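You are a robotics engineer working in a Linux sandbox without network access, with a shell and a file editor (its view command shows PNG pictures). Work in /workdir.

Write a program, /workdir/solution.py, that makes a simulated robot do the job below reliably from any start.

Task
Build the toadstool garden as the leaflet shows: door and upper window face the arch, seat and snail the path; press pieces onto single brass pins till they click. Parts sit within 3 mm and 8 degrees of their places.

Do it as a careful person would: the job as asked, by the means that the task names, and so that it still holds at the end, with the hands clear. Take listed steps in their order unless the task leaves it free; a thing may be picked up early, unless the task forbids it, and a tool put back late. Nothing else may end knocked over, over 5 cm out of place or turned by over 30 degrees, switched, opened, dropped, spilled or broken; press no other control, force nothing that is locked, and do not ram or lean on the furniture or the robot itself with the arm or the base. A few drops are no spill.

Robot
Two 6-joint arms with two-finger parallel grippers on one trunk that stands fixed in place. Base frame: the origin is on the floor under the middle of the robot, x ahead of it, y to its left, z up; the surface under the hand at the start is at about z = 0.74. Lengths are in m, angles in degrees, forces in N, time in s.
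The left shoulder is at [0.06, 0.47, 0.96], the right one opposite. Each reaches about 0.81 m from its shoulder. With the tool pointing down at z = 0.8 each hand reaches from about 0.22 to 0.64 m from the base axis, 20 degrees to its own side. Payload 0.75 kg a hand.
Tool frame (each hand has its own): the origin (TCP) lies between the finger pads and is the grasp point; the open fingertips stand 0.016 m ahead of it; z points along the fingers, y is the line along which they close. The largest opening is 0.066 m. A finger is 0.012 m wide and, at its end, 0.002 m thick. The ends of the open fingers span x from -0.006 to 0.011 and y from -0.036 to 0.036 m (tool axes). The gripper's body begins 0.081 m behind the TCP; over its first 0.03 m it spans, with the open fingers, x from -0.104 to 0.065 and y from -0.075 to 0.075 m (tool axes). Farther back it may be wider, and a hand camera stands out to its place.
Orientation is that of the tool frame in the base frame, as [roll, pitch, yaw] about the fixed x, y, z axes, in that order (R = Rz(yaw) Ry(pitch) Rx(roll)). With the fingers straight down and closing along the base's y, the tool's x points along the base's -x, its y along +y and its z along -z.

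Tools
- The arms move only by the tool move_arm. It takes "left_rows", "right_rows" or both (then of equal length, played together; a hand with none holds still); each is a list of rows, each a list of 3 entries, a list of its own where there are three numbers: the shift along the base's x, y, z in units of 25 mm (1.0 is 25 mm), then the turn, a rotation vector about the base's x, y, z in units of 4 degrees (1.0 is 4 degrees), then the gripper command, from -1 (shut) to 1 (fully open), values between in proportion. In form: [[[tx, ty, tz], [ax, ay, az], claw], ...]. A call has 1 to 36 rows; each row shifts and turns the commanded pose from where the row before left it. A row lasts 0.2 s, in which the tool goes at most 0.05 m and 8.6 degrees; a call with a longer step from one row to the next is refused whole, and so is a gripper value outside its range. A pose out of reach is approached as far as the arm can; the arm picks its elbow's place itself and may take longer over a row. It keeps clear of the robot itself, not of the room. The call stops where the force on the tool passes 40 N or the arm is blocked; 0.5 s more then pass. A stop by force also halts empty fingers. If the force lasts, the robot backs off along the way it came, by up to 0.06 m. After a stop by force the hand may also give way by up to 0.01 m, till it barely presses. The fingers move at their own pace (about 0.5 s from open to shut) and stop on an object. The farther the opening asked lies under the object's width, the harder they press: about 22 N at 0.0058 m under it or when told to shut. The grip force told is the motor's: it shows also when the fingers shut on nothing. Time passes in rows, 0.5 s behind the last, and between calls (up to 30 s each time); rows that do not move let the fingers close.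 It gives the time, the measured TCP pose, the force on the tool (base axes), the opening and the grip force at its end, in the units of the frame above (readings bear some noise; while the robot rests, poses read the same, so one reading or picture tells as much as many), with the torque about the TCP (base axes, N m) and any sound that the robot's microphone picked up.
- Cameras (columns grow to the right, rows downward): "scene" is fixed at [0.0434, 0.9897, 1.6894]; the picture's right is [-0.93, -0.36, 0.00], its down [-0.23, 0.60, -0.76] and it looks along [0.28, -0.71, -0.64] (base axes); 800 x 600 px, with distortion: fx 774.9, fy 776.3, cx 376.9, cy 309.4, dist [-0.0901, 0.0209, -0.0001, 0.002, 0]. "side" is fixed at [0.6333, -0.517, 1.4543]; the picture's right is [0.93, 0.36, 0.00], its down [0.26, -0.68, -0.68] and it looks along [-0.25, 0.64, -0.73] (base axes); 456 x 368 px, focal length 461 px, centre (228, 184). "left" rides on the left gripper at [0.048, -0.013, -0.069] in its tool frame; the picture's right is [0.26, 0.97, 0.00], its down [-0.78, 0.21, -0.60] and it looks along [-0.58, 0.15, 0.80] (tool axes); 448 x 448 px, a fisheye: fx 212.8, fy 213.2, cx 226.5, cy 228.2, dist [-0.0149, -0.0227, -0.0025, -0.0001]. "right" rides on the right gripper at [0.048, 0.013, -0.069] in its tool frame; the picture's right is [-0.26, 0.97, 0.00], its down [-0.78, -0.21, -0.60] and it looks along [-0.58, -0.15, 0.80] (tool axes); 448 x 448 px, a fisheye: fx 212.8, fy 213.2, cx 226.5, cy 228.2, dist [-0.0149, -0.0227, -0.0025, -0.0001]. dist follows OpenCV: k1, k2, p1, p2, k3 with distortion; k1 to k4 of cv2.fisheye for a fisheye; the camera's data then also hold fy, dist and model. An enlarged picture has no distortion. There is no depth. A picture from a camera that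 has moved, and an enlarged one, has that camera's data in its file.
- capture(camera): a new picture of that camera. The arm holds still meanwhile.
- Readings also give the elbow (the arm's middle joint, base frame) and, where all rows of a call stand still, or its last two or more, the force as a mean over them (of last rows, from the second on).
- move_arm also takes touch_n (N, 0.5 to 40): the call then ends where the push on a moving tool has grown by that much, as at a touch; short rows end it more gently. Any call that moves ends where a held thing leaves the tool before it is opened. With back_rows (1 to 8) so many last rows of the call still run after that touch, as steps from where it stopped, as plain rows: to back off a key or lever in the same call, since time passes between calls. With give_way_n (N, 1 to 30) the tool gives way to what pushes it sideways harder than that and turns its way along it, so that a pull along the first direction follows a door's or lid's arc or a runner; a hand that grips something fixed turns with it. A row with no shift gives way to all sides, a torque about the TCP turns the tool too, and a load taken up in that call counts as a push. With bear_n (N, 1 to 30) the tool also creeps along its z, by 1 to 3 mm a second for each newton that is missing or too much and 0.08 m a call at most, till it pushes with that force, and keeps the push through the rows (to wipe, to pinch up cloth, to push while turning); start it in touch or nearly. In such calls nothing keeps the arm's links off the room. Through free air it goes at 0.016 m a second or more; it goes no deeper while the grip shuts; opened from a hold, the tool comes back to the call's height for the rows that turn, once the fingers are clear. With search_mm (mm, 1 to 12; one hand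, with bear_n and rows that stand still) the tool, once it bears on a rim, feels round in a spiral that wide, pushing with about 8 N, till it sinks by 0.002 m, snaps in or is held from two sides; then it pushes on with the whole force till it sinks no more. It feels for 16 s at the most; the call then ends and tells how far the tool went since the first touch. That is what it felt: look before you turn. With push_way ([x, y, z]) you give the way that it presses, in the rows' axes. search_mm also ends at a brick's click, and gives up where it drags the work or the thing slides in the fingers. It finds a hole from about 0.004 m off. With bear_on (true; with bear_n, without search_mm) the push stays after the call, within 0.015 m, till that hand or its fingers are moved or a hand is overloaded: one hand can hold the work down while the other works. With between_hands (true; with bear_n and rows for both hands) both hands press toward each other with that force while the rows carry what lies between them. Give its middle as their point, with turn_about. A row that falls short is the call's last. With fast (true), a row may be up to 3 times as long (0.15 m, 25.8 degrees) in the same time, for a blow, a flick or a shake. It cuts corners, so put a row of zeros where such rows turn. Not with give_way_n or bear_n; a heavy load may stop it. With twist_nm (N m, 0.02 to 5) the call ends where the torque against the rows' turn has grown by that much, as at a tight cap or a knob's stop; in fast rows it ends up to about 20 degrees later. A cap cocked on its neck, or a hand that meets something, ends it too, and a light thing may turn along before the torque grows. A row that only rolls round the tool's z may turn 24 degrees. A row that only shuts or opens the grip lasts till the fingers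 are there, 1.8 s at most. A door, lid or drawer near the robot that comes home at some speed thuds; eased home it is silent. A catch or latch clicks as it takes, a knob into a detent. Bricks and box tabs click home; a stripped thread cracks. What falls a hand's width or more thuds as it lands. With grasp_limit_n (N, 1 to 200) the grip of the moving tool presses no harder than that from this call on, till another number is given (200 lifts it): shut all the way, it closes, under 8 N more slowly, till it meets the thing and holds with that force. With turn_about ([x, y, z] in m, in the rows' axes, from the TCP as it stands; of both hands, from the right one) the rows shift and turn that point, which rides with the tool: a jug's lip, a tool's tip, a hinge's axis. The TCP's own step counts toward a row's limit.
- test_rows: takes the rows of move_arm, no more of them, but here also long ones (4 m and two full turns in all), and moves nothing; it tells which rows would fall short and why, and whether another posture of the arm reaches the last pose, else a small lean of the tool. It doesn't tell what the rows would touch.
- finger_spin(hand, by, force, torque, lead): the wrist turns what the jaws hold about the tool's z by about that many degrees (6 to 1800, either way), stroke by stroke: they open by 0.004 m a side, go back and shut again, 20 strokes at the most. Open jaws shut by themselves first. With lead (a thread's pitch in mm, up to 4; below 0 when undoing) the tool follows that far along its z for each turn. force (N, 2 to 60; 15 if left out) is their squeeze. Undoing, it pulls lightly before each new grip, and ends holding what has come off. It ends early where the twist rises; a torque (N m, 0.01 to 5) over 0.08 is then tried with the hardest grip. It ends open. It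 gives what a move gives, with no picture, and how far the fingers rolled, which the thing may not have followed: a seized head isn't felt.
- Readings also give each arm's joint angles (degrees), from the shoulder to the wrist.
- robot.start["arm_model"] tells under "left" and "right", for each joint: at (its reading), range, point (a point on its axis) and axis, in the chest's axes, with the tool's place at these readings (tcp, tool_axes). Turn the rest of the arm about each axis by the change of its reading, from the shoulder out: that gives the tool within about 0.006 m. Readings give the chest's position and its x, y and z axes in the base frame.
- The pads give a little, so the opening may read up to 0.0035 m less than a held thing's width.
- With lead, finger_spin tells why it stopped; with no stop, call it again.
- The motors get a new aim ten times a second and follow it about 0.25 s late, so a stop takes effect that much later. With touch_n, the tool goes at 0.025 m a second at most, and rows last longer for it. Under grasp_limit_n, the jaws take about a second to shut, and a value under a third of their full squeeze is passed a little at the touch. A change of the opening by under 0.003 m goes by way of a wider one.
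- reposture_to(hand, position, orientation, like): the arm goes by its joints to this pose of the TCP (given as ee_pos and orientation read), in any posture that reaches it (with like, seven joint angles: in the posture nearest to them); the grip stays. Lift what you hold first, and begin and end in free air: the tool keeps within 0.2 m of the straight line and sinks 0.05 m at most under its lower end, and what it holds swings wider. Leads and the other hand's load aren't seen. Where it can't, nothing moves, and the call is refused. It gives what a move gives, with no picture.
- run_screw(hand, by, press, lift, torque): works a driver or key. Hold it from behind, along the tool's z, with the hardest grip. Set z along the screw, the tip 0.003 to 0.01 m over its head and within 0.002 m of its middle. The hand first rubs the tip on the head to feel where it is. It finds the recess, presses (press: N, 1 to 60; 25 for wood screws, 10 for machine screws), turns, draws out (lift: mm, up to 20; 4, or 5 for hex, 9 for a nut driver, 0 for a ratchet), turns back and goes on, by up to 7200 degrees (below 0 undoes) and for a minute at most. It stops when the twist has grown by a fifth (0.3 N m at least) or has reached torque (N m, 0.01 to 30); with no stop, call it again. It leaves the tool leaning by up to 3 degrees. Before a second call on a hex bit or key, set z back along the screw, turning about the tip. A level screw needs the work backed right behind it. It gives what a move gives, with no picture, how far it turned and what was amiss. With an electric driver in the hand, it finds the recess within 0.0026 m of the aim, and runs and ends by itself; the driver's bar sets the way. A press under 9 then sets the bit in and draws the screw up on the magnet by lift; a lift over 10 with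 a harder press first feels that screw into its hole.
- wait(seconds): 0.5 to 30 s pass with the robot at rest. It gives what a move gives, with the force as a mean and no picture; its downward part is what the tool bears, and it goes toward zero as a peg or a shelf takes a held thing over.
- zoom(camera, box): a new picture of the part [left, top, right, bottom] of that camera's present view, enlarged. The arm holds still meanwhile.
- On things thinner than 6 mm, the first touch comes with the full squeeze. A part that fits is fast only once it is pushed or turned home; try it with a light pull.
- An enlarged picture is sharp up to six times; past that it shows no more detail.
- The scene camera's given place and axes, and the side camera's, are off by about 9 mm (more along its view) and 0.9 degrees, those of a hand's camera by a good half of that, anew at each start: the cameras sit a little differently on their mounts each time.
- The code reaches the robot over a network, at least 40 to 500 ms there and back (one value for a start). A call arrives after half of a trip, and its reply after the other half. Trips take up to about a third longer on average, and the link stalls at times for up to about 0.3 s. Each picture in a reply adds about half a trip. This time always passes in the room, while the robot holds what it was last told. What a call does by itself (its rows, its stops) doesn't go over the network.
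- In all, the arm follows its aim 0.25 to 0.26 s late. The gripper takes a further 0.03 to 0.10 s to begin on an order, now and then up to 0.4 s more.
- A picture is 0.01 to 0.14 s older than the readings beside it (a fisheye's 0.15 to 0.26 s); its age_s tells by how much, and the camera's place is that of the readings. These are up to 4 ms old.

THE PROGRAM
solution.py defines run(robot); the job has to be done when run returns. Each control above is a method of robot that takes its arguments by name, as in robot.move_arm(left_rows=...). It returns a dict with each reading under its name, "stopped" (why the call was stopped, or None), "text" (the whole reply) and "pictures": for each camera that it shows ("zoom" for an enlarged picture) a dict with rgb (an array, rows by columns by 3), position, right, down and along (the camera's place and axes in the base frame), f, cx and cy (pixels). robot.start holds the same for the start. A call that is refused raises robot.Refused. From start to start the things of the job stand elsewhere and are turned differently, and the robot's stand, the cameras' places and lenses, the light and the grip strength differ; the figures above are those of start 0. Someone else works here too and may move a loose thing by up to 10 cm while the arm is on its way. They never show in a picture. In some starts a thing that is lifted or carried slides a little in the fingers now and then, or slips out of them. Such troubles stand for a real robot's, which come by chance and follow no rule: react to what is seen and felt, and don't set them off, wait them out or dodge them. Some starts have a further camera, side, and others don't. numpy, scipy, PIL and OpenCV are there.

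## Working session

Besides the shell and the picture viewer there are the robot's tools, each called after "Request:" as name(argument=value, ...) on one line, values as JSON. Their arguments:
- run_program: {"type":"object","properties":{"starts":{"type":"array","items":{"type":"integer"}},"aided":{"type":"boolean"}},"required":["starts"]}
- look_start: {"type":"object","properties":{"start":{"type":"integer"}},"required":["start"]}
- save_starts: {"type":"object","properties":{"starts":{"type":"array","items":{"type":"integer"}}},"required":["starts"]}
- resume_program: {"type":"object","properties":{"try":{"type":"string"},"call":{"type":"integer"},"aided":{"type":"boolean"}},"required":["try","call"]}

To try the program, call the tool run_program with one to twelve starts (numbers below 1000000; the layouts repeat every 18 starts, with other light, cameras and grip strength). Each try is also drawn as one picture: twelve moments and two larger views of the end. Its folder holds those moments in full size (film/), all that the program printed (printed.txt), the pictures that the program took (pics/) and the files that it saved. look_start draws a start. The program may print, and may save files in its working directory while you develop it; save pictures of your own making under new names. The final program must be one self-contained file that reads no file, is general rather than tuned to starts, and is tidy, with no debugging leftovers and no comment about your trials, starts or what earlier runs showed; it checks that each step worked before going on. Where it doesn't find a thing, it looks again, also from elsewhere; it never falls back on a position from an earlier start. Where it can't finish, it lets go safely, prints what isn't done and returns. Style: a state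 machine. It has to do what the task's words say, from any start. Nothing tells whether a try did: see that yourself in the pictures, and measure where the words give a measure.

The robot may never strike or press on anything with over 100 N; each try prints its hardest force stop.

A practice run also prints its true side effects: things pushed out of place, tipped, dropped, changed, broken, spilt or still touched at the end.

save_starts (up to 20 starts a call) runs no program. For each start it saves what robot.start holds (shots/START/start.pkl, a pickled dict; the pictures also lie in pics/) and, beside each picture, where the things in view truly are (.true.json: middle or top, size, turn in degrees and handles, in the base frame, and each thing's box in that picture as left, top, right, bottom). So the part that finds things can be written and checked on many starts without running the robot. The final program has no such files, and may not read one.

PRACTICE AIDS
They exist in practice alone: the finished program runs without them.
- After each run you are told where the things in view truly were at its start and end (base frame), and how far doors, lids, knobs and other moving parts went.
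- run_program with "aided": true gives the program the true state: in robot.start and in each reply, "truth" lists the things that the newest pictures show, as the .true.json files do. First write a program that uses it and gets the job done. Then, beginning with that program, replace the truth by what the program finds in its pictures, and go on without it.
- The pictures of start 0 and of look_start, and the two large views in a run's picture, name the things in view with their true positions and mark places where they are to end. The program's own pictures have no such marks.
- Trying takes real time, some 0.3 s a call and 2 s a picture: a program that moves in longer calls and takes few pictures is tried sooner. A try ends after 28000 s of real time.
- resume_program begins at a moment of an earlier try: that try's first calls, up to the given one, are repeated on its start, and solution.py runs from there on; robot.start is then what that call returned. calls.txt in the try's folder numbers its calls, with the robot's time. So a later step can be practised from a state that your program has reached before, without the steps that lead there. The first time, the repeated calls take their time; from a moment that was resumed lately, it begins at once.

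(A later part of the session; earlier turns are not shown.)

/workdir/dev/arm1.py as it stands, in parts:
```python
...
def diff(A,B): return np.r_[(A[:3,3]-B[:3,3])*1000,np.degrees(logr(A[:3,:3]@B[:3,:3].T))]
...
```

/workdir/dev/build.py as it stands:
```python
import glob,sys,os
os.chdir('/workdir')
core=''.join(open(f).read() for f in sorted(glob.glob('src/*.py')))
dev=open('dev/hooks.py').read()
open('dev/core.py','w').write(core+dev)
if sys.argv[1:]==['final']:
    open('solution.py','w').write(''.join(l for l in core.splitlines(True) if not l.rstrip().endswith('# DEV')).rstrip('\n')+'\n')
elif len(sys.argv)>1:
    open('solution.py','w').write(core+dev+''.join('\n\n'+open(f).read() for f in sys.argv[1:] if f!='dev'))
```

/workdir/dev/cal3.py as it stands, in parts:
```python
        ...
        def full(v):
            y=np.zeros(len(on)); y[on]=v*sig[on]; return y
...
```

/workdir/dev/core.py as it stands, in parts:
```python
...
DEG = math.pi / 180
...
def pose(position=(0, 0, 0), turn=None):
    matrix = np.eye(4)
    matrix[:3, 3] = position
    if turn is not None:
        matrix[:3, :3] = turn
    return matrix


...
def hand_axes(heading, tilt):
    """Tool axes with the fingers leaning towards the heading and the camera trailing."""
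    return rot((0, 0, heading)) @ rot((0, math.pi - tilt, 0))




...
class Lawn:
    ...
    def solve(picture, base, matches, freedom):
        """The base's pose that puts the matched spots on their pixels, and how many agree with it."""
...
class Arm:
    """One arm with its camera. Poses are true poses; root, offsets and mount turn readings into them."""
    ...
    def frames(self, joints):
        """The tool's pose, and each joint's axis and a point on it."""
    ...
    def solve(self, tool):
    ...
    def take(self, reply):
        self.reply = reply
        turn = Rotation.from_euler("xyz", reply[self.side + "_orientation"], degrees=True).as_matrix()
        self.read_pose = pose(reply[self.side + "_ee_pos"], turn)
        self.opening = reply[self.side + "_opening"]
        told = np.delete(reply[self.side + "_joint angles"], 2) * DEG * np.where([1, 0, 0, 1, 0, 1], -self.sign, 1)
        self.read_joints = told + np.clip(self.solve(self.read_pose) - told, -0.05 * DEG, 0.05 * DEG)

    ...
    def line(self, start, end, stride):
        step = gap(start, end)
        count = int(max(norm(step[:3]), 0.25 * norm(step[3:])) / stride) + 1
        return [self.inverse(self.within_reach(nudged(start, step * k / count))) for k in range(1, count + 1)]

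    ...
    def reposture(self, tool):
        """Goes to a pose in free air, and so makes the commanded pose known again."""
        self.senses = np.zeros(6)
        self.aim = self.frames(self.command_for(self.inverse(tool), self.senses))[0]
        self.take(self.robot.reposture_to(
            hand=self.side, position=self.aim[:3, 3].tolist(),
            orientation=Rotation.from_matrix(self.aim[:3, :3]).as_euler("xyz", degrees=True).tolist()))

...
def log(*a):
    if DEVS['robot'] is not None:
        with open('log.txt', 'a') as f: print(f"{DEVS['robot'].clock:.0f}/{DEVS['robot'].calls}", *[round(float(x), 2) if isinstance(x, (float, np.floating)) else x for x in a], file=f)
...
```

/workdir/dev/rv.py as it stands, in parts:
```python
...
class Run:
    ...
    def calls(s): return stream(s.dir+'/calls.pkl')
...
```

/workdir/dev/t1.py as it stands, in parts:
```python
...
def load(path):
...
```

View /workdir/dev/v.png

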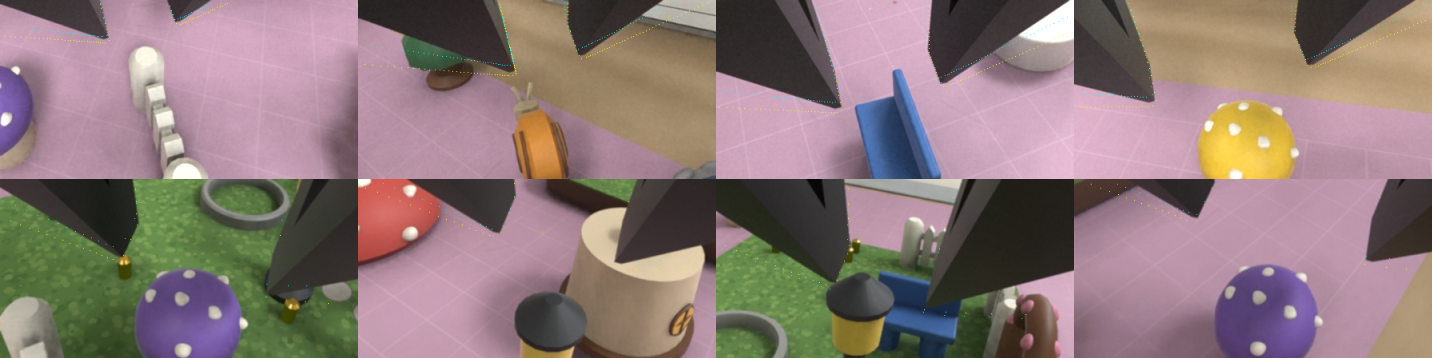

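```bash
cd /workdir/dev && python - <<'E'
from rv import *
np.set_printoptions(precision=2)
R=pickle.load(open('../runs/013_start14/jit.pkl','rb'))
W,H=1500,900; im=np.full((H,W,3),255,np.uint8); cols=[(255,0,0),(0,160,0),(0,0,255),(200,150,0),(200,0,200),(0,170,170)]
for r,j in enumerate((0,1,2,4)):
    st,o=R[f'j{j}']; c=np.cumsum(st,0); e=o-c; y0=110+r*220
    for g in(-1,-.5,0,.5,1): cv2.line(im,(0,int(y0-g*90)),(480,int(y0-g*90)),(200,200,200),1)
    for k in range(6): cv2.polylines(im,[np.c_[10+np.arange(len(e))*18,y0-e[:,k]*90].astype(np.int32)],False,cols[k],2 if k==j else 1,cv2.LINE_AA)
for n,k in enumerate(('rand','rand4')):
    st,o=R[k]; c=np.cumsum(st,0)
    for j in range(6):
        best=None
        for p in np.arange(0,1.2,.03):
            for b in np.arange(-1.5,1.5,.04):
                pred=np.clip(o[:-1,j],c[1:,j]+b-p,c[1:,j]+b+p); s=(o[1:,j]-pred).std()**2+(o[1:,j]-pred).mean()**2
                if best is None or s<best[0]: best=(s,p,b,o[1:,j]-pred)
        print(k,j,'sd %.2f play %.2f'%(best[0]**.5,best[1]),'ac %.2f'%np.corrcoef(best[3][1:],best[3][:-1])[0,1],end=' | ')
        x0,y0=500+160+(j%3)*330,110+(j//3+2*n)*220; cv2.line(im,(x0-150,y0),(x0+150,y0),(200,200,200)); cv2.line(im,(x0,y0-100),(x0,y0+100),(200,200,200))
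        for u,v in zip(c[1:,j]+best[2]-o[:-1,j],np.diff(o[:,j])): cv2.circle(im,(int(x0+u*80),int(y0-v*80)),2,cols[j],-1)
    print()
cv2.imwrite('v.png',cv2.resize(im[...,::-1],None,fx=.8,fy=.8,interpolation=cv2.INTER_AREA))
E
sed -n '/ITEM 5/,/shut/p;/ITEM 7/,/shut/p' ../runs/012_start14/log.txt | grep -e settle -e shut | cut -d' ' -f3- | tr -s ' ' | tr '\n' ';'
```

```text
rand 0 sd 0.07 play 0.24 ac -0.06 | rand 1 sd 0.08 play 0.78 ac -0.18 | rand 2 sd 0.13 play 0.45 ac 0.22 | rand 3 sd 0.20 play 0.09 ac -0.12 | rand 4 sd 0.21 play 0.09 ac 0.09 | rand 5 sd 0.22 play 0.15 ac -0.14 | 
rand4 0 sd 0.05 play 0.21 ac 0.17 | rand4 1 sd 0.09 play 0.57 ac 0.19 | rand4 2 sd 0.15 play 0.36 ac 0.32 | rand4 3 sd 0.19 play 0.15 ac -0.01 | rand4 4 sd 0.17 play 0.09 ac 0.04 | rand4 5 sd 0.20 play 0.27 ac -0.08 | 
 settle [ -9. 3.6 -16. ] [-0.5 1.5 0.7]; settle [11.8 -7.2 11.3] [ 0.8 -1.2 -1.2]; settle [-5.1 4.2 -5.9] [-0.6 0.5 0.6]; settle [ 2.7 -1. 1.2] [ 0.2 -0.3 -0. ]; settle [1.1 3. 5.2] [ 0.5 -0.7 -0. ]; settle [-0.5 -1. -0.9] [-0.3 0.2 0.1]; shut 0.0 18.7 [ 0.2 -0.9 0.7 -0.2 -0. 0.2]; settle [ 2.5 -0.2 -3.5] [-0. -0.2 -0. ]; settle [-2.2 1.4 -2.8] [0.1 0.6 0. ]; settle [1.8 0.5 0.5] [ 0.2 -0.1 0.2]; settle [-1.9 -0.6 -0.1] [-0. -0.1 0.1]; settle [-0.1 0.1 -1.7] [-0.1 0.4 -0.1]; settle [2. 1.1 1.3] [ 0.1 -0.1 0.2]; shut 11.2 25.3 [ 1.6 -0.1 1. -0.2 -0.3 0.4];
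```

View /workdir/dev/v.png

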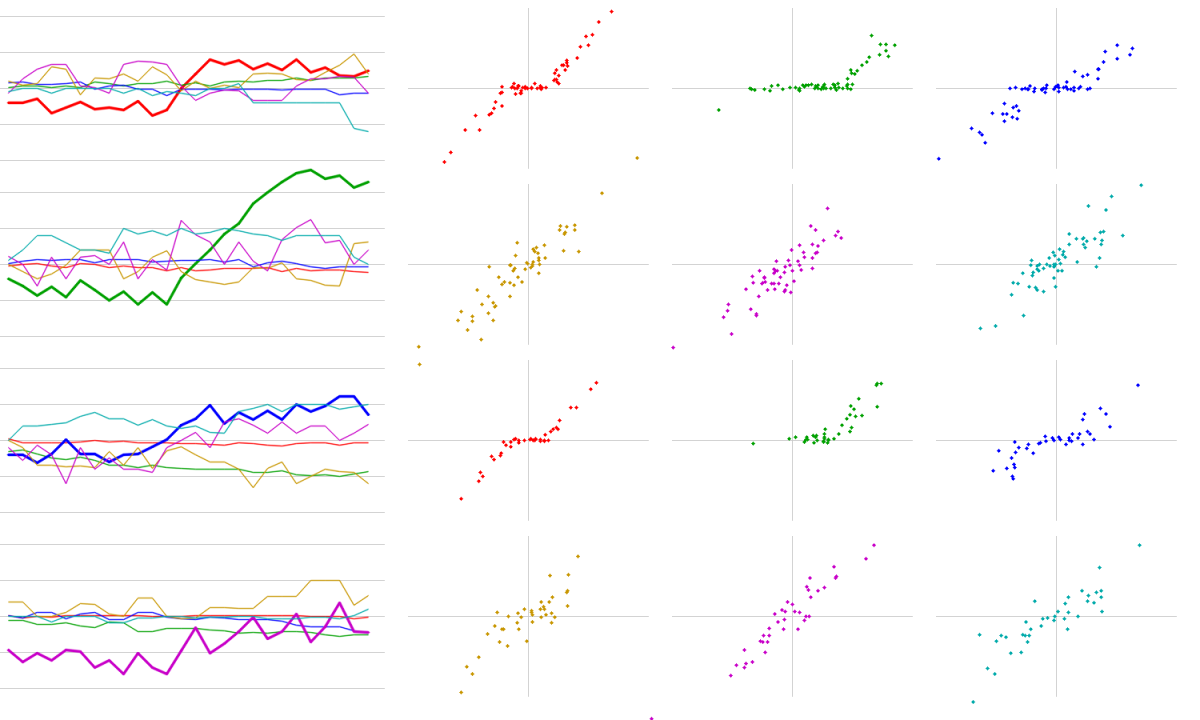

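```bash
cd /workdir/dev && cat > x_jit.py <<'E'
def plain_run(robot):
    np.set_printoptions(precision=2)
    a = Arm(robot, 'right'); T = pose((0.45, -0.1, 0.88), hand_axes(40 * DEG, 20 * DEG)); a.reposture(T); R = {}
    def series(tag, steps, **o):
        out = []; q0 = a.read_joints
        for s in steps:
            rows = [[(np.array(x[:3]) / 25).tolist(), (np.array(x[3:]) / 4).tolist(), 1.0] for x in s]
            a.take(robot.move_arm(right_rows=rows, **o)); out.append((a.read_joints - q0) / DEG)
        R[tag] = np.array(out); log(tag, '\n', R[tag][:, [0, 3, 4, 5]].T)
    e = np.eye(6)
    series('tiny shift', [[e[0] * .01]] * 8); series('tiny turn', [[e[3] * .002]] * 8)
    series('to and fro 2mm', [[e[0] * 2], [e[0] * -2]] * 5); series('to and fro .2mm', [[e[0] * .2], [e[0] * -.2]] * 5)
    series('to and fro 1deg', [[e[3] * 1], [e[3] * -1]] * 5)
    series('ramp .3mm', [[e[2] * -.3]] * 14)
    series('8 rows', [[e[2] * -.5] * 8, [e[2] * .5] * 8] * 4)
    series('touch', [[e[2] * -2] * 2, [e[2] * 2] * 2] * 4, touch_n=20)
    series('fast', [[e[2] * -4], [e[2] * 4]] * 4, fast=True)
    series('give', [[e[2] * -2] * 2, [e[2] * 2] * 2] * 4, give_way_n=20)
    series('about', [[e[2] * -4], [e[2] * 4]] * 4, turn_about=[0, 0, .1])
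    series('bear', [[e[2] * 0]] * 6, bear_n=3, push_way=[0, 0, -1]); log(a.reply['text'])
E
python build.py dev/x_jit.py
```

```text
(no output)
```

Request:
run_program(starts=[14])

```text
start 14: the program ran to its end; ended at 107 s after 107 calls; force stops 0; side effects: none; picture: runs/014_start14/film.png
truly, at the start (base frame, m): garden base middle [0.482, -0.088, 0.753], turned -90.0 degrees; picket fence middle [0.309, -0.157, 0.755], turned 32.0 degrees; picket fence middle [0.291, -0.359, 0.755], turned -83.0 degrees; picket fence middle [0.327, -0.225, 0.755], turned 164.0 degrees; picket fence middle [0.576, -0.327, 0.755], turned 103.0 degrees; rose arch middle [0.52, -0.254, 0.768], turned -53.0 degrees; blue garden seat middle [0.448, -0.258, 0.755], turned 83.0 degrees; orange snail middle [0.621, -0.096, 0.756], turned -125.0 degrees; battery tea light middle [0.373, -0.292, 0.757], turned -99.0 degrees; lower cottage storey middle [0.318, 0.158, 0.763], turned 153.0 degrees; upper cottage storey middle [0.468, 0.104, 0.767], turned -108.0 degrees; red cottage roof middle [0.619, 0.131, 0.771], turned -90.0 degrees; stone well middle [0.628, -0.148, 0.75], turned 74.0 degrees; tiny yellow toadstool middle [0.607, -0.233, 0.758], turned -94.0 degrees; tiny purple toadstool middle [0.296, -0.105, 0.758], turned -156.0 degrees; tiny orange toadstool middle [0.289, -0.299, 0.758], turned 145.0 degrees
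truly, at the end (base frame, m): garden base middle [0.482, -0.088, 0.753], turned -90.0 degrees; picket fence middle [0.309, -0.157, 0.755], turned 32.0 degrees; picket fence middle [0.291, -0.359, 0.755], turned -83.0 degrees; picket fence middle [0.327, -0.225, 0.755], turned 164.0 degrees; picket fence middle [0.576, -0.327, 0.755], turned 103.0 degrees; rose arch middle [0.52, -0.254, 0.768], turned -53.0 degrees; blue garden seat middle [0.448, -0.258, 0.755], turned 83.0 degrees; orange snail middle [0.621, -0.096, 0.756], turned -125.0 degrees; battery tea light middle [0.373, -0.292, 0.757], turned -99.0 degrees; lower cottage storey middle [0.318, 0.158, 0.763], turned 153.0 degrees; upper cottage storey middle [0.468, 0.104, 0.767], turned -108.0 degrees; red cottage roof middle [0.619, 0.131, 0.771], turned -90.0 degrees; stone well middle [0.628, -0.148, 0.75], turned 74.0 degrees; tiny yellow toadstool middle [0.607, -0.233, 0.758], turned -94.0 degrees; tiny purple toadstool middle [0.296, -0.105, 0.758], turned -156.0 degrees; tiny orange toadstool middle [0.289, -0.299, 0.758], turned 145.0 degrees
cpu 3 shots 0
```

```bash
cd /workdir && cat runs/014_start14/log.txt | tr -s ' ' | sed 's/-\?0\. /0 /g; s/0\././g' | cut -c1-200
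```

```text
8/9 tiny shift 
 [[ .03 .03 .05 .05 .07 .04 .04 .05]
 [-.22 -.22 -.22 -.22 -.22 -.22 -.22 -.22]
 [-.4 -.4 -.39 -.35 -.4 -.4 -.4 -.4 ]
 [ 0 0 0 0 0 -.06 -.06 -.05]]
15/17 tiny turn 
 [[ .01 .01 .01 .02 .02 .03 .03 .02]
 [0 0 0 0 0 0 0 .02]
 [ 0 0 0 .03 0 .01 0 0 ]
 [ .01 .01 .01 .02 .02 .03 .05 -.05]]
24/27 to and fro 2mm 
 [[-.02 -.02 -.01 -.01 -.01 .03 .07 .06 .08 .08]
 [ .07 .07 .07 .05 .05 .04 -.02 -.02 -.02 -.02]
 [ .01 .04 .05 0 0 0 .13 .15 .17 .19]
 [-.2 -.2 -.19 -.18 -.18 -.13 -.1 -.1 -.1 -.1 ]]
32/37 to and fro .2mm 
 [[ 0 .01 -.02 .01 -.02 -.02 -.02 .02 .03 .03]
 [ 0 0 0 -.05 0 0 0 -.08 -.08 -.08]
 [-.09 -.09 -.11 -.13 -.29 -.29 -.29 -.29 -.29 -.29]
 [ 0 0 -.01 0 -.1 -.1 -.1 0 0 0 ]]
41/47 to and fro 1deg 
 [[ .01 -.03 -.01 -.05 -.02 -.01 -.05 -.05 -.02 -.04]
 [ .73 -.05 .98 .28 1.01 .2 .88 .28 .38 .4 ]
 [-.9 -.16 -.8 0 -1.09 -.3 -.87 -.3 -.6 .07]
 [-.7 -.6 -.5 -.4 -.6 -.5 -.8 -.8 -.6 -.64]]
53/61 ramp .3mm 
 [[ 0 0 .01 .01 -.01 0 -.01 0 0 .01 .01 .01 .01 .01]
 [ 0 0 0 -.02 -.01 -.01 -.03 -.03 -.03 -.04 -.04 -.04 -.04 -.05]
 [ .03 .05 .09 .03 .03 .03 -.17 -.17 -.17 -.17 -.19 -.19 -.19 -.37]
 [0 0 .01 .02 -.01 0 .01 .02 .02 .03 .03 .03 .03 .04]]
71/69 8 rows 
 [[-.01 .04 .03 .01 .01 .03 .02 0 ]
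 [ .03 -.04 -.07 -.01 -.07 -.02 -.04 .01]
 [-.75 -.4 -.7 -.29 -.8 -.3 -.6 -.3 ]
 [-.06 0 0 0 0 0 0 0 ]]
79/77 touch 
 [[ .03 .03 0 .01 .02 .02 .02 .01]
 [-.06 -.02 -.04 -.02 -.05 -.01 -.03 .01]
 [-.4 0 -.33 -.1 -.3 -.09 -.2 .1 ]
 [ 0 0 0 0 0 0 0 0 ]]
86/85 fast 
 [[ .01 .02 .01 0 .01 .01 .02 0 ]
 [-.05 0 -.04 -.01 -.03 0 -.06 -.01]
 [-.5 .01 -.36 -.16 -.27 -.1 -.4 -.19]
 [ 0 0 0 0 0 0 0 0 ]]
95/93 give 
 [[ .01 0 0 .01 .02 -.01 0 0 ]
 [-.04 .01 -.04 .03 0 .03 .01 .03]
 [-.31 .09 -.31 .09 -.31 .09 -.21 .09]
 [ 0 0 0 -.1 -.06 -.1 -.08 -.1 ]]
102/101 about 
 [[ 0 -.01 .01 .01 .04 .01 .02 .01]
 [-.01 0 -.02 0 -.04 0 -.03 0 ]
 [-.3 .1 -.4 -.1 -.4 0 -.4 -.2 ]
 [ .01 0 .03 .01 .07 0 .05 .02]]
107/107 bear 
 [[ 0 .02 .02 .03 .01 .03]
 [ 0 -.03 -.04 -.07 -.08 -.1 ]
 [ 0 -.2 -.37 -.57 -.9 -1.1 ]
 [0 .04 .05 .07 .07 .08]]
107/107 clock: 106.6
left_ee_pos: [.3459, .0693, .9715]
left_orientation: [178.8, -.8, 179.8]
left_ft_force: [1.2, .7, .5]
left_ft_torque: [.05, .01, .0]
left_opening: .0659
left_grip_force: .1
left_joint angles: [54.5, 29.2, .0, 65.0, .0, 87.3, 54.2]
left_elbow: [.1748, .309, 1.193]
right_ee_pos: [.4525, -.0973, .8751]
right_orientation: [179.8, 21.0, -139.8]
right_ft_force: [1.6, .9, 3.1]
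right_ft_torque: [-.02, .08, .02]
right_opening: .0659
right_grip_force: .0
right_joint angles: [43.9, 29.5, .0, 86.2, -1.6, 43.4, 4.6]
right_elbow: [.2039, -.3319, 1.1919]
right joints allow a turn about the tool's z of: [17.0, -18.0]
chest position: [-.0001, .0001, .9601]
chest axes: [[1.0, .0, .0], [.0, 1.0, .0], [.0, .0, 1.0]]
```

```bash
cd /workdir/dev
python - <<'E'
from rv import *
np.set_printoptions(precision=2)
r=Run(14); C=r.calls(); a=r.A['right']; prev=None; R=[]
for n,(name,kw,rep) in enumerate(C):
    a.take(rep); q=a.read_joints; T,ax,pt=a.frames(q); tau=np.cross(ax,T[:3,3]-pt)@rep['right_ft_force']+ax@rep['right_ft_torque']
    if prev is not None and name=='move_arm' and 'bear_n' not in kw and not np.any([x[1] for x in kw['right_rows']]):
        dp=np.sum([x[0] for x in kw['right_rows']],0)*.025; R.append((a.solve(pose(dp)@T)-a.solve(T)-(q-prev[0]),tau-prev[1],q-prev[0]))
    prev=q,tau
R=np.array(R)
for j in range(6):
    x,y=R[:,0,j],R[:,1,j]; print(j,'k',round(-x@y/(x@x)),'corr',round(np.corrcoef(x,y)[0,1],2),'sd',(x.std()/DEG).round(2),y.std().round(2))
print(R[-16:-8,0,[1,2,4]].T/DEG); print(R[-16:-8,1,[1,2,4]].T); print(R[-16:-8,2,[1,2,4]].T/DEG)
E
```

```text
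0 k 48 corr -0.13 sd 0.06 0.41
1 k 164 corr -0.72 sd 0.25 1.0
2 k 233 corr -0.87 sd 0.25 1.15
3 k -6 corr 0.04 sd 0.05 0.11
4 k -39 corr 0.31 sd 0.22 0.49
5 k 8 corr -0.35 sd 0.08 0.03
[[ 0.34 -0.32  0.29 -0.33  0.36 -0.37  0.35 -0.35]
 [ 0.27 -0.28  0.27 -0.23  0.22 -0.27  0.26 -0.28]
 [-0.3   0.21 -0.2   0.2  -0.2   0.2  -0.3   0.3 ]]
[[-1.54  1.33 -1.29  1.33 -1.78  2.06 -1.35  1.34]
 [-1.22  1.02 -1.16  1.14 -1.24  1.52 -0.89  0.72]
 [-0.22  0.13 -0.25  0.26 -0.2   0.29 -0.04 -0.09]]
[[-0.01 -0.01  0.04  0.   -0.02  0.04 -0.02  0.02]
 [ 0.    0.   -0.   -0.05  0.05 -0.01  0.01  0.  ]
 [-0.31  0.4  -0.4   0.4  -0.4   0.4  -0.3   0.3 ]]
```

```bash
cd /workdir && ls && wc -l src/*.py dev/*.py
```

```text
dev
pics
runs
shots
solution.py
src
start0
    28 src/a_head.py
    63 src/b_geometry.py
    63 src/c_shapes.py
   158 src/d_kit.py
   207 src/e_vision.py
   112 src/f_lawn.py
   265 src/g_arm.py
   126 src/h_find.py
   121 src/i_room.py
   160 src/k_job.py
    37 dev/arm1.py
    39 dev/arm2.py
    16 dev/base0.py
    30 dev/base1.py
    64 dev/base2.py
    54 dev/base3.py
     9 dev/build.py
    35 dev/cal2.py
    24 dev/cal3.py
    30 dev/col.py
  1334 dev/core.py
    22 dev/det.py
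    16 dev/det2.py
     8 dev/det3.py
    37 dev/e_kin.py
     9 dev/ed.py
    35 dev/efit.py
    41 dev/fric.py
    14 dev/fric2.py
    22 dev/fric3.py
    17 dev/fric4.py
    17 dev/fric5.py
     6 dev/head.py
    31 dev/hooks.py
   104 dev/k2.py
    38 dev/kin.py
     9 dev/m2.py
    25 dev/m3.py
    13 dev/m4.py
    68 dev/mfit.py
    23 dev/plan.py
    18 dev/rect.py
    35 dev/rv.py
    15 dev/stiff.py
    40 dev/t1.py
     8 dev/t2.py
    36 dev/x_close.py
    20 dev/x_jit.py
    69 dev/x_survey.py
    75 dev/x_try.py
  3846 total
```

```bash
cd /workdir && cat src/a_head.py src/b_geometry.py src/c_shapes.py src/d_kit.py
```

```text
"""Builds the toadstool garden of the leaflet with two soft arms and their hand cameras.

The grass on the base serves as a ruler: it calibrates the arms and tells where a
camera is while a piece goes onto its pins. Pieces are found by fitting their
shapes to the pictures. Lengths are in metres and angles in radians, but the
shapes of the kit are given in millimetres.
"""
import functools
import itertools
import math
from dataclasses import dataclass, field

import cv2
import numpy as np
from numpy.linalg import norm
from scipy.optimize import least_squares
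from scipy.spatial import ConvexHull
from scipy.spatial.transform import Rotation

MM = 0.001
DEG = math.pi / 180
cv2.setNumThreads(1)


class Trouble(Exception):
    """A step did not work out."""


# ---------------------------------------------------------------- geometry

def rot(vector):
    return cv2.Rodrigues(np.asarray(vector, float))[0]


def rot_log(matrix):
    sine = np.array([matrix[2, 1] - matrix[1, 2], matrix[0, 2] - matrix[2, 0], matrix[1, 0] - matrix[0, 1]]) / 2
    cosine, size = (np.trace(matrix) - 1) / 2, math.hypot(*sine) + 1e-12
    return sine * math.atan2(size, cosine) / size if cosine > -0.9 else Rotation.from_matrix(matrix).as_rotvec()


def pose(position=(0, 0, 0), turn=None):
    matrix = np.eye(4)
    matrix[:3, 3] = position
    if turn is not None:
        matrix[:3, :3] = turn
    return matrix


def upright(x, y, z, yaw=0.0):
    return pose((x, y, z), rot((0, 0, yaw)))


def inv(matrix):
    return pose(-matrix[:3, :3].T @ matrix[:3, 3], matrix[:3, :3].T)


def apply(matrix, points):
    return np.asarray(points, float) @ matrix[:3, :3].T + matrix[:3, 3]


def nudged(matrix, step):
    """The pose shifted by step[:3] and turned about its own origin by step[3:]."""
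    return pose(matrix[:3, 3] + step[:3], rot(step[3:]) @ matrix[:3, :3])


def raised(matrix, height):
    return pose(matrix[:3, 3] + (0, 0, height), matrix[:3, :3])


def gap(start, end):
    """The step that nudges one pose into another."""
    return np.r_[end[:3, 3] - start[:3, 3], rot_log(end[:3, :3] @ start[:3, :3].T)]


def yaw_of(matrix):
    return math.atan2(matrix[1, 0] - matrix[0, 1], matrix[0, 0] + matrix[1, 1])


def lean_of(matrix):
    return math.acos(np.clip(matrix[2, 2], -1, 1))


def wrap(angle, period=2 * math.pi):
    return (angle + period / 2) % period - period / 2


def hand_axes(heading, tilt):
    """Tool axes with the fingers leaning towards the heading and the camera trailing."""
    return rot((0, 0, heading)) @ rot((0, math.pi - tilt, 0))




# ---------------------------------------------------------------- shapes

class Solid:
    """A convex body of one colour; a shape is a list of these."""

    def __init__(self, colour, millimetres):
        points = np.asarray(millimetres, float) * MM
        hull = ConvexHull(points)
        self.colour = colour
        self.points = points[hull.vertices]
        self.planes = np.unique(hull.equations.round(6), axis=0).astype(np.float32)
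        self.faces = points[hull.simplices]

    def entry(self, origin, rays):
        """How far along each ray the solid begins; infinite for a miss."""
        slope = rays.astype(np.float32) @ self.planes[:, :3].T
        room = -(self.planes @ np.append(origin, 1).astype(np.float32))
        reach = room / np.where(slope == 0, 1e-12, slope)
        enter = np.where(slope < 0, reach, -np.inf).max(1)
        leave = np.where(slope >= 0, reach, np.inf).min(1)
        return np.where(enter < leave, enter, np.inf)


def skin(shape, spacing):
    """Points all over the surface of a shape."""
    points = []
    for face in np.concatenate([solid.faces for solid in shape]):
        count = int(norm(face - np.roll(face, 1, 0), axis=1).max() / spacing) + 1
        points.append(face[0] + (np.c_[np.triu_indices(count + 1)] / count) @ (face[1] - face[2], face[2] - face[0]))
    points = np.vstack(points)
    return points[np.unique((points / spacing).round(), axis=0, return_index=True)[1]]


def lathe(profile, x=0.0, y=0.0, sides=24):
    """Points of a body turned about the vertical through (x, y), from (radius, height) pairs."""
    angles = np.arange(sides) * 2 * math.pi / sides
    swell = 2 / (1 + math.cos(math.pi / sides))
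    return np.array([(x + r * swell * math.cos(a), y + r * swell * math.sin(a), z)
                     for r, z in profile for a in angles])


def box(xs, ys, zs):
    return np.array(list(itertools.product(xs, ys, zs)), float)


def slab(length, width, corner, low, high):
    return np.vstack([lathe([(corner, low), (corner, high)], x, y, 40)
                      for x in (corner - length / 2, length / 2 - corner)
                      for y in (corner - width / 2, width / 2 - corner)])


def rod(start, end, radius, sides=12):
    start, way = np.array(start, float), np.subtract(end, start)
    turn = Rotation.align_vectors([way], [(0, 0, 1)])[0].as_matrix()
    return lathe([(radius, 0), (radius, norm(way))], sides=sides) @ turn.T + start


def brass_pin(x, y, z=0.0):
    return Solid("brass", lathe([(2.5, z), (2.5, z + 7.8), (1.3, z + 9)], x, y, 12))


# ---------------------------------------------------------------- the kit

# The base's frame lies in the middle of the lawn, with y from the arch to the ring.
LAWN_SIZE = np.array([240, 170]) * MM
LAWN_HEIGHT = 18 * MM
RING = (0, 32)
PINS = [(-88, 58), (85, 60), (-72, 10), (-70, -36), (55, 8), (73, -34), (-28, -35),
        (33, -23), (33, -43), (93.5, 17), (106.5, 17)]
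PINS += [(side * x, y) for side in (-1, 1)
         for x, y in ((106, -18), (106, -54), (37, -71), (73, -71), (14, -71))]
LAWN = [Solid("grass", slab(240, 170, 18, -0.8, 0))]
BASE = LAWN + [brass_pin(x, y) for x, y in PINS]
BASE += [Solid("stone", lathe([(1, 0), (1, 0.05)]) * (6.24, 5.16, 1) + (k % 2 * 2 - 1, -5.1 - 14.28 * k, 0))
         for k in range(6)]
BASE_SKIN = skin(BASE + [Solid("grey", lathe([(23, 0), (23, 7)], *RING))], 1.5 * MM)

# Each colour in shade and in full light, as seen by a camera that shows the grass as GRASS.
GRASS = np.array([90.0, 120.0, 66.0])
COLOURS = {
    "grass": [(40, 56, 32), (115, 148, 84)],
    "mat": [(60, 47, 54), (205, 164, 186)],
    "wood": [(62, 53, 41), (205, 182, 148)],
    "brass": [(70, 58, 15), (132, 103, 45), (203, 169, 100)],
    "stone": [(110, 105, 100), (190, 185, 175)],
    "black": [(16, 15, 16), (70, 70, 74)],
    "white": [(90, 86, 80), (250, 244, 234)],
    "grey": [(55, 53, 51), (150, 147, 145)],
    "beige": [(62, 53, 43), (132, 117, 98), (228, 208, 176)],
    "brown": [(36, 24, 18), (110, 76, 58)],
    "blue": [(22, 35, 58), (80, 114, 172)],
    "water": [(30, 49, 61), (62, 92, 111)],
    "fir": [(24, 37, 23), (52, 78, 52), (74, 108, 74)],
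    "red": [(80, 31, 28), (162, 68, 61), (200, 98, 90)],
    "orange": [(90, 53, 25), (180, 109, 51), (225, 146, 88)],
    "yellow": [(120, 95, 30), (195, 161, 58), (232, 197, 97)],
    "amber": [(125, 104, 50), (185, 158, 95), (225, 200, 140)],
    "pane": [(75, 53, 24), (180, 140, 78)],
    "purple": [(55, 40, 76), (110, 85, 149), (140, 115, 182)],
}


@dataclass
class Grip:
    """Where the pads meet a piece, in millimetres and degrees in the piece's frame."""
    spot: tuple
    width: float                # at the pads
    span: float                 # the widest part that passes between the fingers
    headings: tuple = tuple(range(0, 360, 15))
    steepest: float = 50        # greatest tilt of the hand
    cost: float = 0.0


ALONG, ACROSS = (0, 180), (90, 270)


class Kind:
    """A sort of piece. Its frame lies in the middle of its foot; period is the turn after which it looks the same."""

    def __init__(self, name, key, shape, grips, period=0, depth=9, clicks=False):
        self.name, self.grips, self.clicks = name, grips, clicks
        self.colour, self.core = key[0], np.array([0, 0, key[1] * MM])
        self.shape = [Solid(colour, points) for colour, points in shape]
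        self.period, self.depth = period * DEG, depth * MM
        self.skin = skin(self.shape, 1.5 * MM)
        self.height = self.skin[:, 2].max()
        self.radius = norm(self.skin[:, :2], axis=1).max()


def window(angle, radius, height):
    turn = rot((0, 0, angle * DEG)).T
    return [("brown", rod((0, 1 - radius, height), (0, -0.6 - radius, height), 6.6, 16) @ turn),
            ("pane", rod((0, -radius, height), (0, -0.7 - radius, height), 5.2, 16) @ turn)]


def toadstool(colour):
    return Kind(colour + " toadstool", (colour, 26),
                [("beige", lathe([(9.2, 0), (9.2, 4), (7, 20)])),
                 (colour, lathe([(12.5, 20), (13.6, 23.5), (13.1, 27.5), (11.2, 31.5), (7.2, 34.5), (1, 36)]))],
                [Grip((0, 0, 24), 27, 30)], clicks=True)


BOW = [(14 * math.cos(a), 0, 36.7 + 14 * math.sin(a)) for a in np.linspace(0, math.pi, 9)]
FENCE = Kind("fence", ("white", 16),
             [("white", lathe([(5.8, 0), (5.8, 26.7), (3.5, 29.7)], x)) for x in (-18, 18)]
             + [("white", np.r_[box((x - 2.6, x + 2.6), (-2.4, 2.4), (2.9, 24.8)), box((x,), (-2.4, 2.4), (27.6,))])
                for x in (-8, 0, 8)]
             + [("white", box((-13, 13), (-1.3, 1.3), (z - 1.4, z + 1.4))) for z in (9.2, 20.2)],
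             [Grip((18, 0, 17), 11.6, 11.6, ALONG), Grip((-18, 0, 17), 11.6, 11.6, ALONG),
              Grip((0, 0, 17), 47.6, 47.6, ACROSS)], period=180)
ARCH = Kind("arch", ("brown", 50),
            [("brown", lathe([(5.7, 0), (5.7, 35.7), (4.2, 36.7)], x)) for x in (-14, 14)]
            + [("brown", rod(start, end, 3.8)) for start, end in zip(BOW, BOW[1:])],
            [Grip((14, 0, 24), 11.4, 12, ALONG), Grip((-14, 0, 24), 11.4, 12, ALONG),
             Grip((0, 0, 30), 39.4, 40, ACROSS)], period=180)
SEAT = Kind("seat", ("blue", 15),
            [("blue", lathe([(5.7, 0), (5.7, 13.5)], x)) for x in (-10, 10)]
            + [("blue", box((-18, 18), (-7.8, 7.8), (12.7, 15.5))), ("blue", box((-18, 18), (5.2, 7.8), (15, 29.8)))],
            [Grip((0, 0, 15), 15.6, 16, ALONG), Grip((0, 3, 16), 36, 36, ACROSS)], period=360)
SNAIL = Kind("snail", ("orange", 22),
             [("beige", lathe([(5.8, 0), (5.8, 10.9), (4, 12.7)], x)) for x in (-6.5, 6.5)]
             + [("orange", np.r_[rod((2.9, -3, 21.9), (2.9, 3, 21.9), 10.4, 24),
                                 rod((2.9, -4.4, 21.9), (2.9, 4.4, 21.9), 8.6, 24)]),
                ("beige", rod((-7, 0, 11.4), (-14, 0, 17.2), 3.9)), ("beige", rod((-14, 0, 17.2), (-17.5, 0, 21.8), 3.9))],
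             [Grip((2.9, 0, 22), 8.8, 9, ALONG)], period=360)
LAMP = Kind("lamp", ("black", 56),
            [("black", lathe([(9.4, 0), (9.4, 2.8), (5.8, 5)])), ("black", lathe([(5.8, 5), (5.8, 13.7), (3, 17)])),
             ("black", lathe([(3, 17), (3, 41.6)], sides=12)), ("amber", lathe([(6.1, 41.6), (6.3, 53.8)])),
             ("black", lathe([(8.5, 53.8), (8.5, 54.8), (1, 61.8)]))],
            [Grip((0, 0, 14), 11.6, 17)], clicks=True)
WELL = Kind("well", ("water", 20),
            [("grey", lathe([(14.5, 0), (15.1, 3), (15.1, 19.2), (14.5, 20.7)])),
             ("water", lathe([(10.5, 20), (10.5, 20.8)]))],
            [Grip((0, 0, 14), 29, 30)], clicks=True)
TREE = Kind("tree", ("fir", 25),
            [("brown", lathe([(10.9, 0), (10.9, 2), (6, 11)])),
             ("fir", lathe([(12, 11.5), (16.2, 15.5), (16.2, 18.6), (10.9, 32)], sides=20)),
             ("fir", lathe([(13.9, 30), (13.9, 33.6), (8.3, 48)], sides=20)),
             ("fir", lathe([(9.5, 48), (1, 66)], sides=20))],
            [Grip((0, 0, 17), 31, 33)], clicks=True)
TEA_LIGHT = Kind("tea light", ("white", 10),
                 [("white", lathe([(18.4, 0), (18.4, 15.4), (17.6, 16.2)], sides=32)),
                  ("amber", lathe([(3, 16.2), (4.3, 22), (0.7, 34)], sides=12))],
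                 [Grip((0, 0, 16), 36.8, 37)], depth=7)
LOWER = Kind("lower storey", ("beige", 30),
             [("beige", lathe([(27.6, 0), (28.5, 10), (28.3, 25), (27, 46)], sides=36)),
              ("brown", np.r_[box((-8.5, 8.5), (-28.4, -27), (1, 25)), box((-2, 2), (-29.4, -27), (1, 29.5))])]
             + window(75, 28.3, 25.5) + window(-75, 28.3, 25.5),
             [Grip((0, 0, 39), 55, 57)], period=360, depth=7)
UPPER = Kind("upper storey", ("beige", 36),
             [("beige", lathe([(22.4, 0), (22.4, 6)], sides=36)), ("brown", lathe([(28.3, 6), (28.3, 10)], sides=36)),
              ("beige", lathe([(25.4, 10), (23.5, 44)], sides=36)),
              ("beige", lathe([(5.7, 44), (5.7, 52.8), (4.5, 54)]))] + window(0, 24.6, 24),
             [Grip((0, 0, 37), 48, 50)], period=360, depth=6)
ROOF = Kind("roof", ("red", 12),
            [("red", lathe([(46, 0), (47, 4), (44.9, 10), (40.5, 17), (33.2, 24), (23.4, 30), (15, 33.5), (9, 35)], sides=40)),
             ("beige", lathe([(10.5, 34), (10.1, 53)])), ("brass", lathe([(2.5, 53), (2.5, 60.8), (1.3, 62)], sides=12))],
            [Grip((0, 0, 45), 20, 21)], depth=10)
CAP = Kind("small cap", ("red", 9),
           [("red", lathe([(16.9, 0), (17.6, 4), (17.4, 8), (15.1, 13), (11.2, 18), (5.4, 22)], sides=32)),
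            ("red", lathe([(4.2, 22), (0.8, 29)], sides=12))],
           [Grip((0, 0, 8.5), 34, 36)], clicks=True)
ORANGE, PURPLE, YELLOW = (toadstool(colour) for colour in ("orange", "purple", "yellow"))

KINDS = [ROOF, UPPER, LOWER, TEA_LIGHT, TREE, CAP, WELL, SEAT, PURPLE, YELLOW, ORANGE, SNAIL, LAMP, ARCH, FENCE]

# The leaflet's steps, one after another: the kind and its x, y, z and yaw on the base.
LEAFLET = [
    (FENCE, -106, -36, 0, 90), (FENCE, 106, -36, 0, 90), (FENCE, -55, -71, 0, 0), (FENCE, 55, -71, 0, 0),
    (ARCH, 0, -71, 0, 0),
    (SNAIL, 100, 17, 0, 0), (SEAT, 33, -33, 0, -90), (LAMP, -28, -35, 0, 0),
    (WELL, 73, -34, 0, 0), (ORANGE, 55, 8, 0, 0), (PURPLE, -70, -36, 0, 0), (YELLOW, -72, 10, 0, 0),
    (TEA_LIGHT, 0, 32, 0, 0), (TREE, -88, 58, 0, 0), (TREE, 85, 60, 0, 0),
    (LOWER, 0, 32, 0, 0),
    (UPPER, 0, 32, 40, 0),
    (ROOF, 0, 32, 84, 0), (CAP, 0, 32, 137, 0),
]
```

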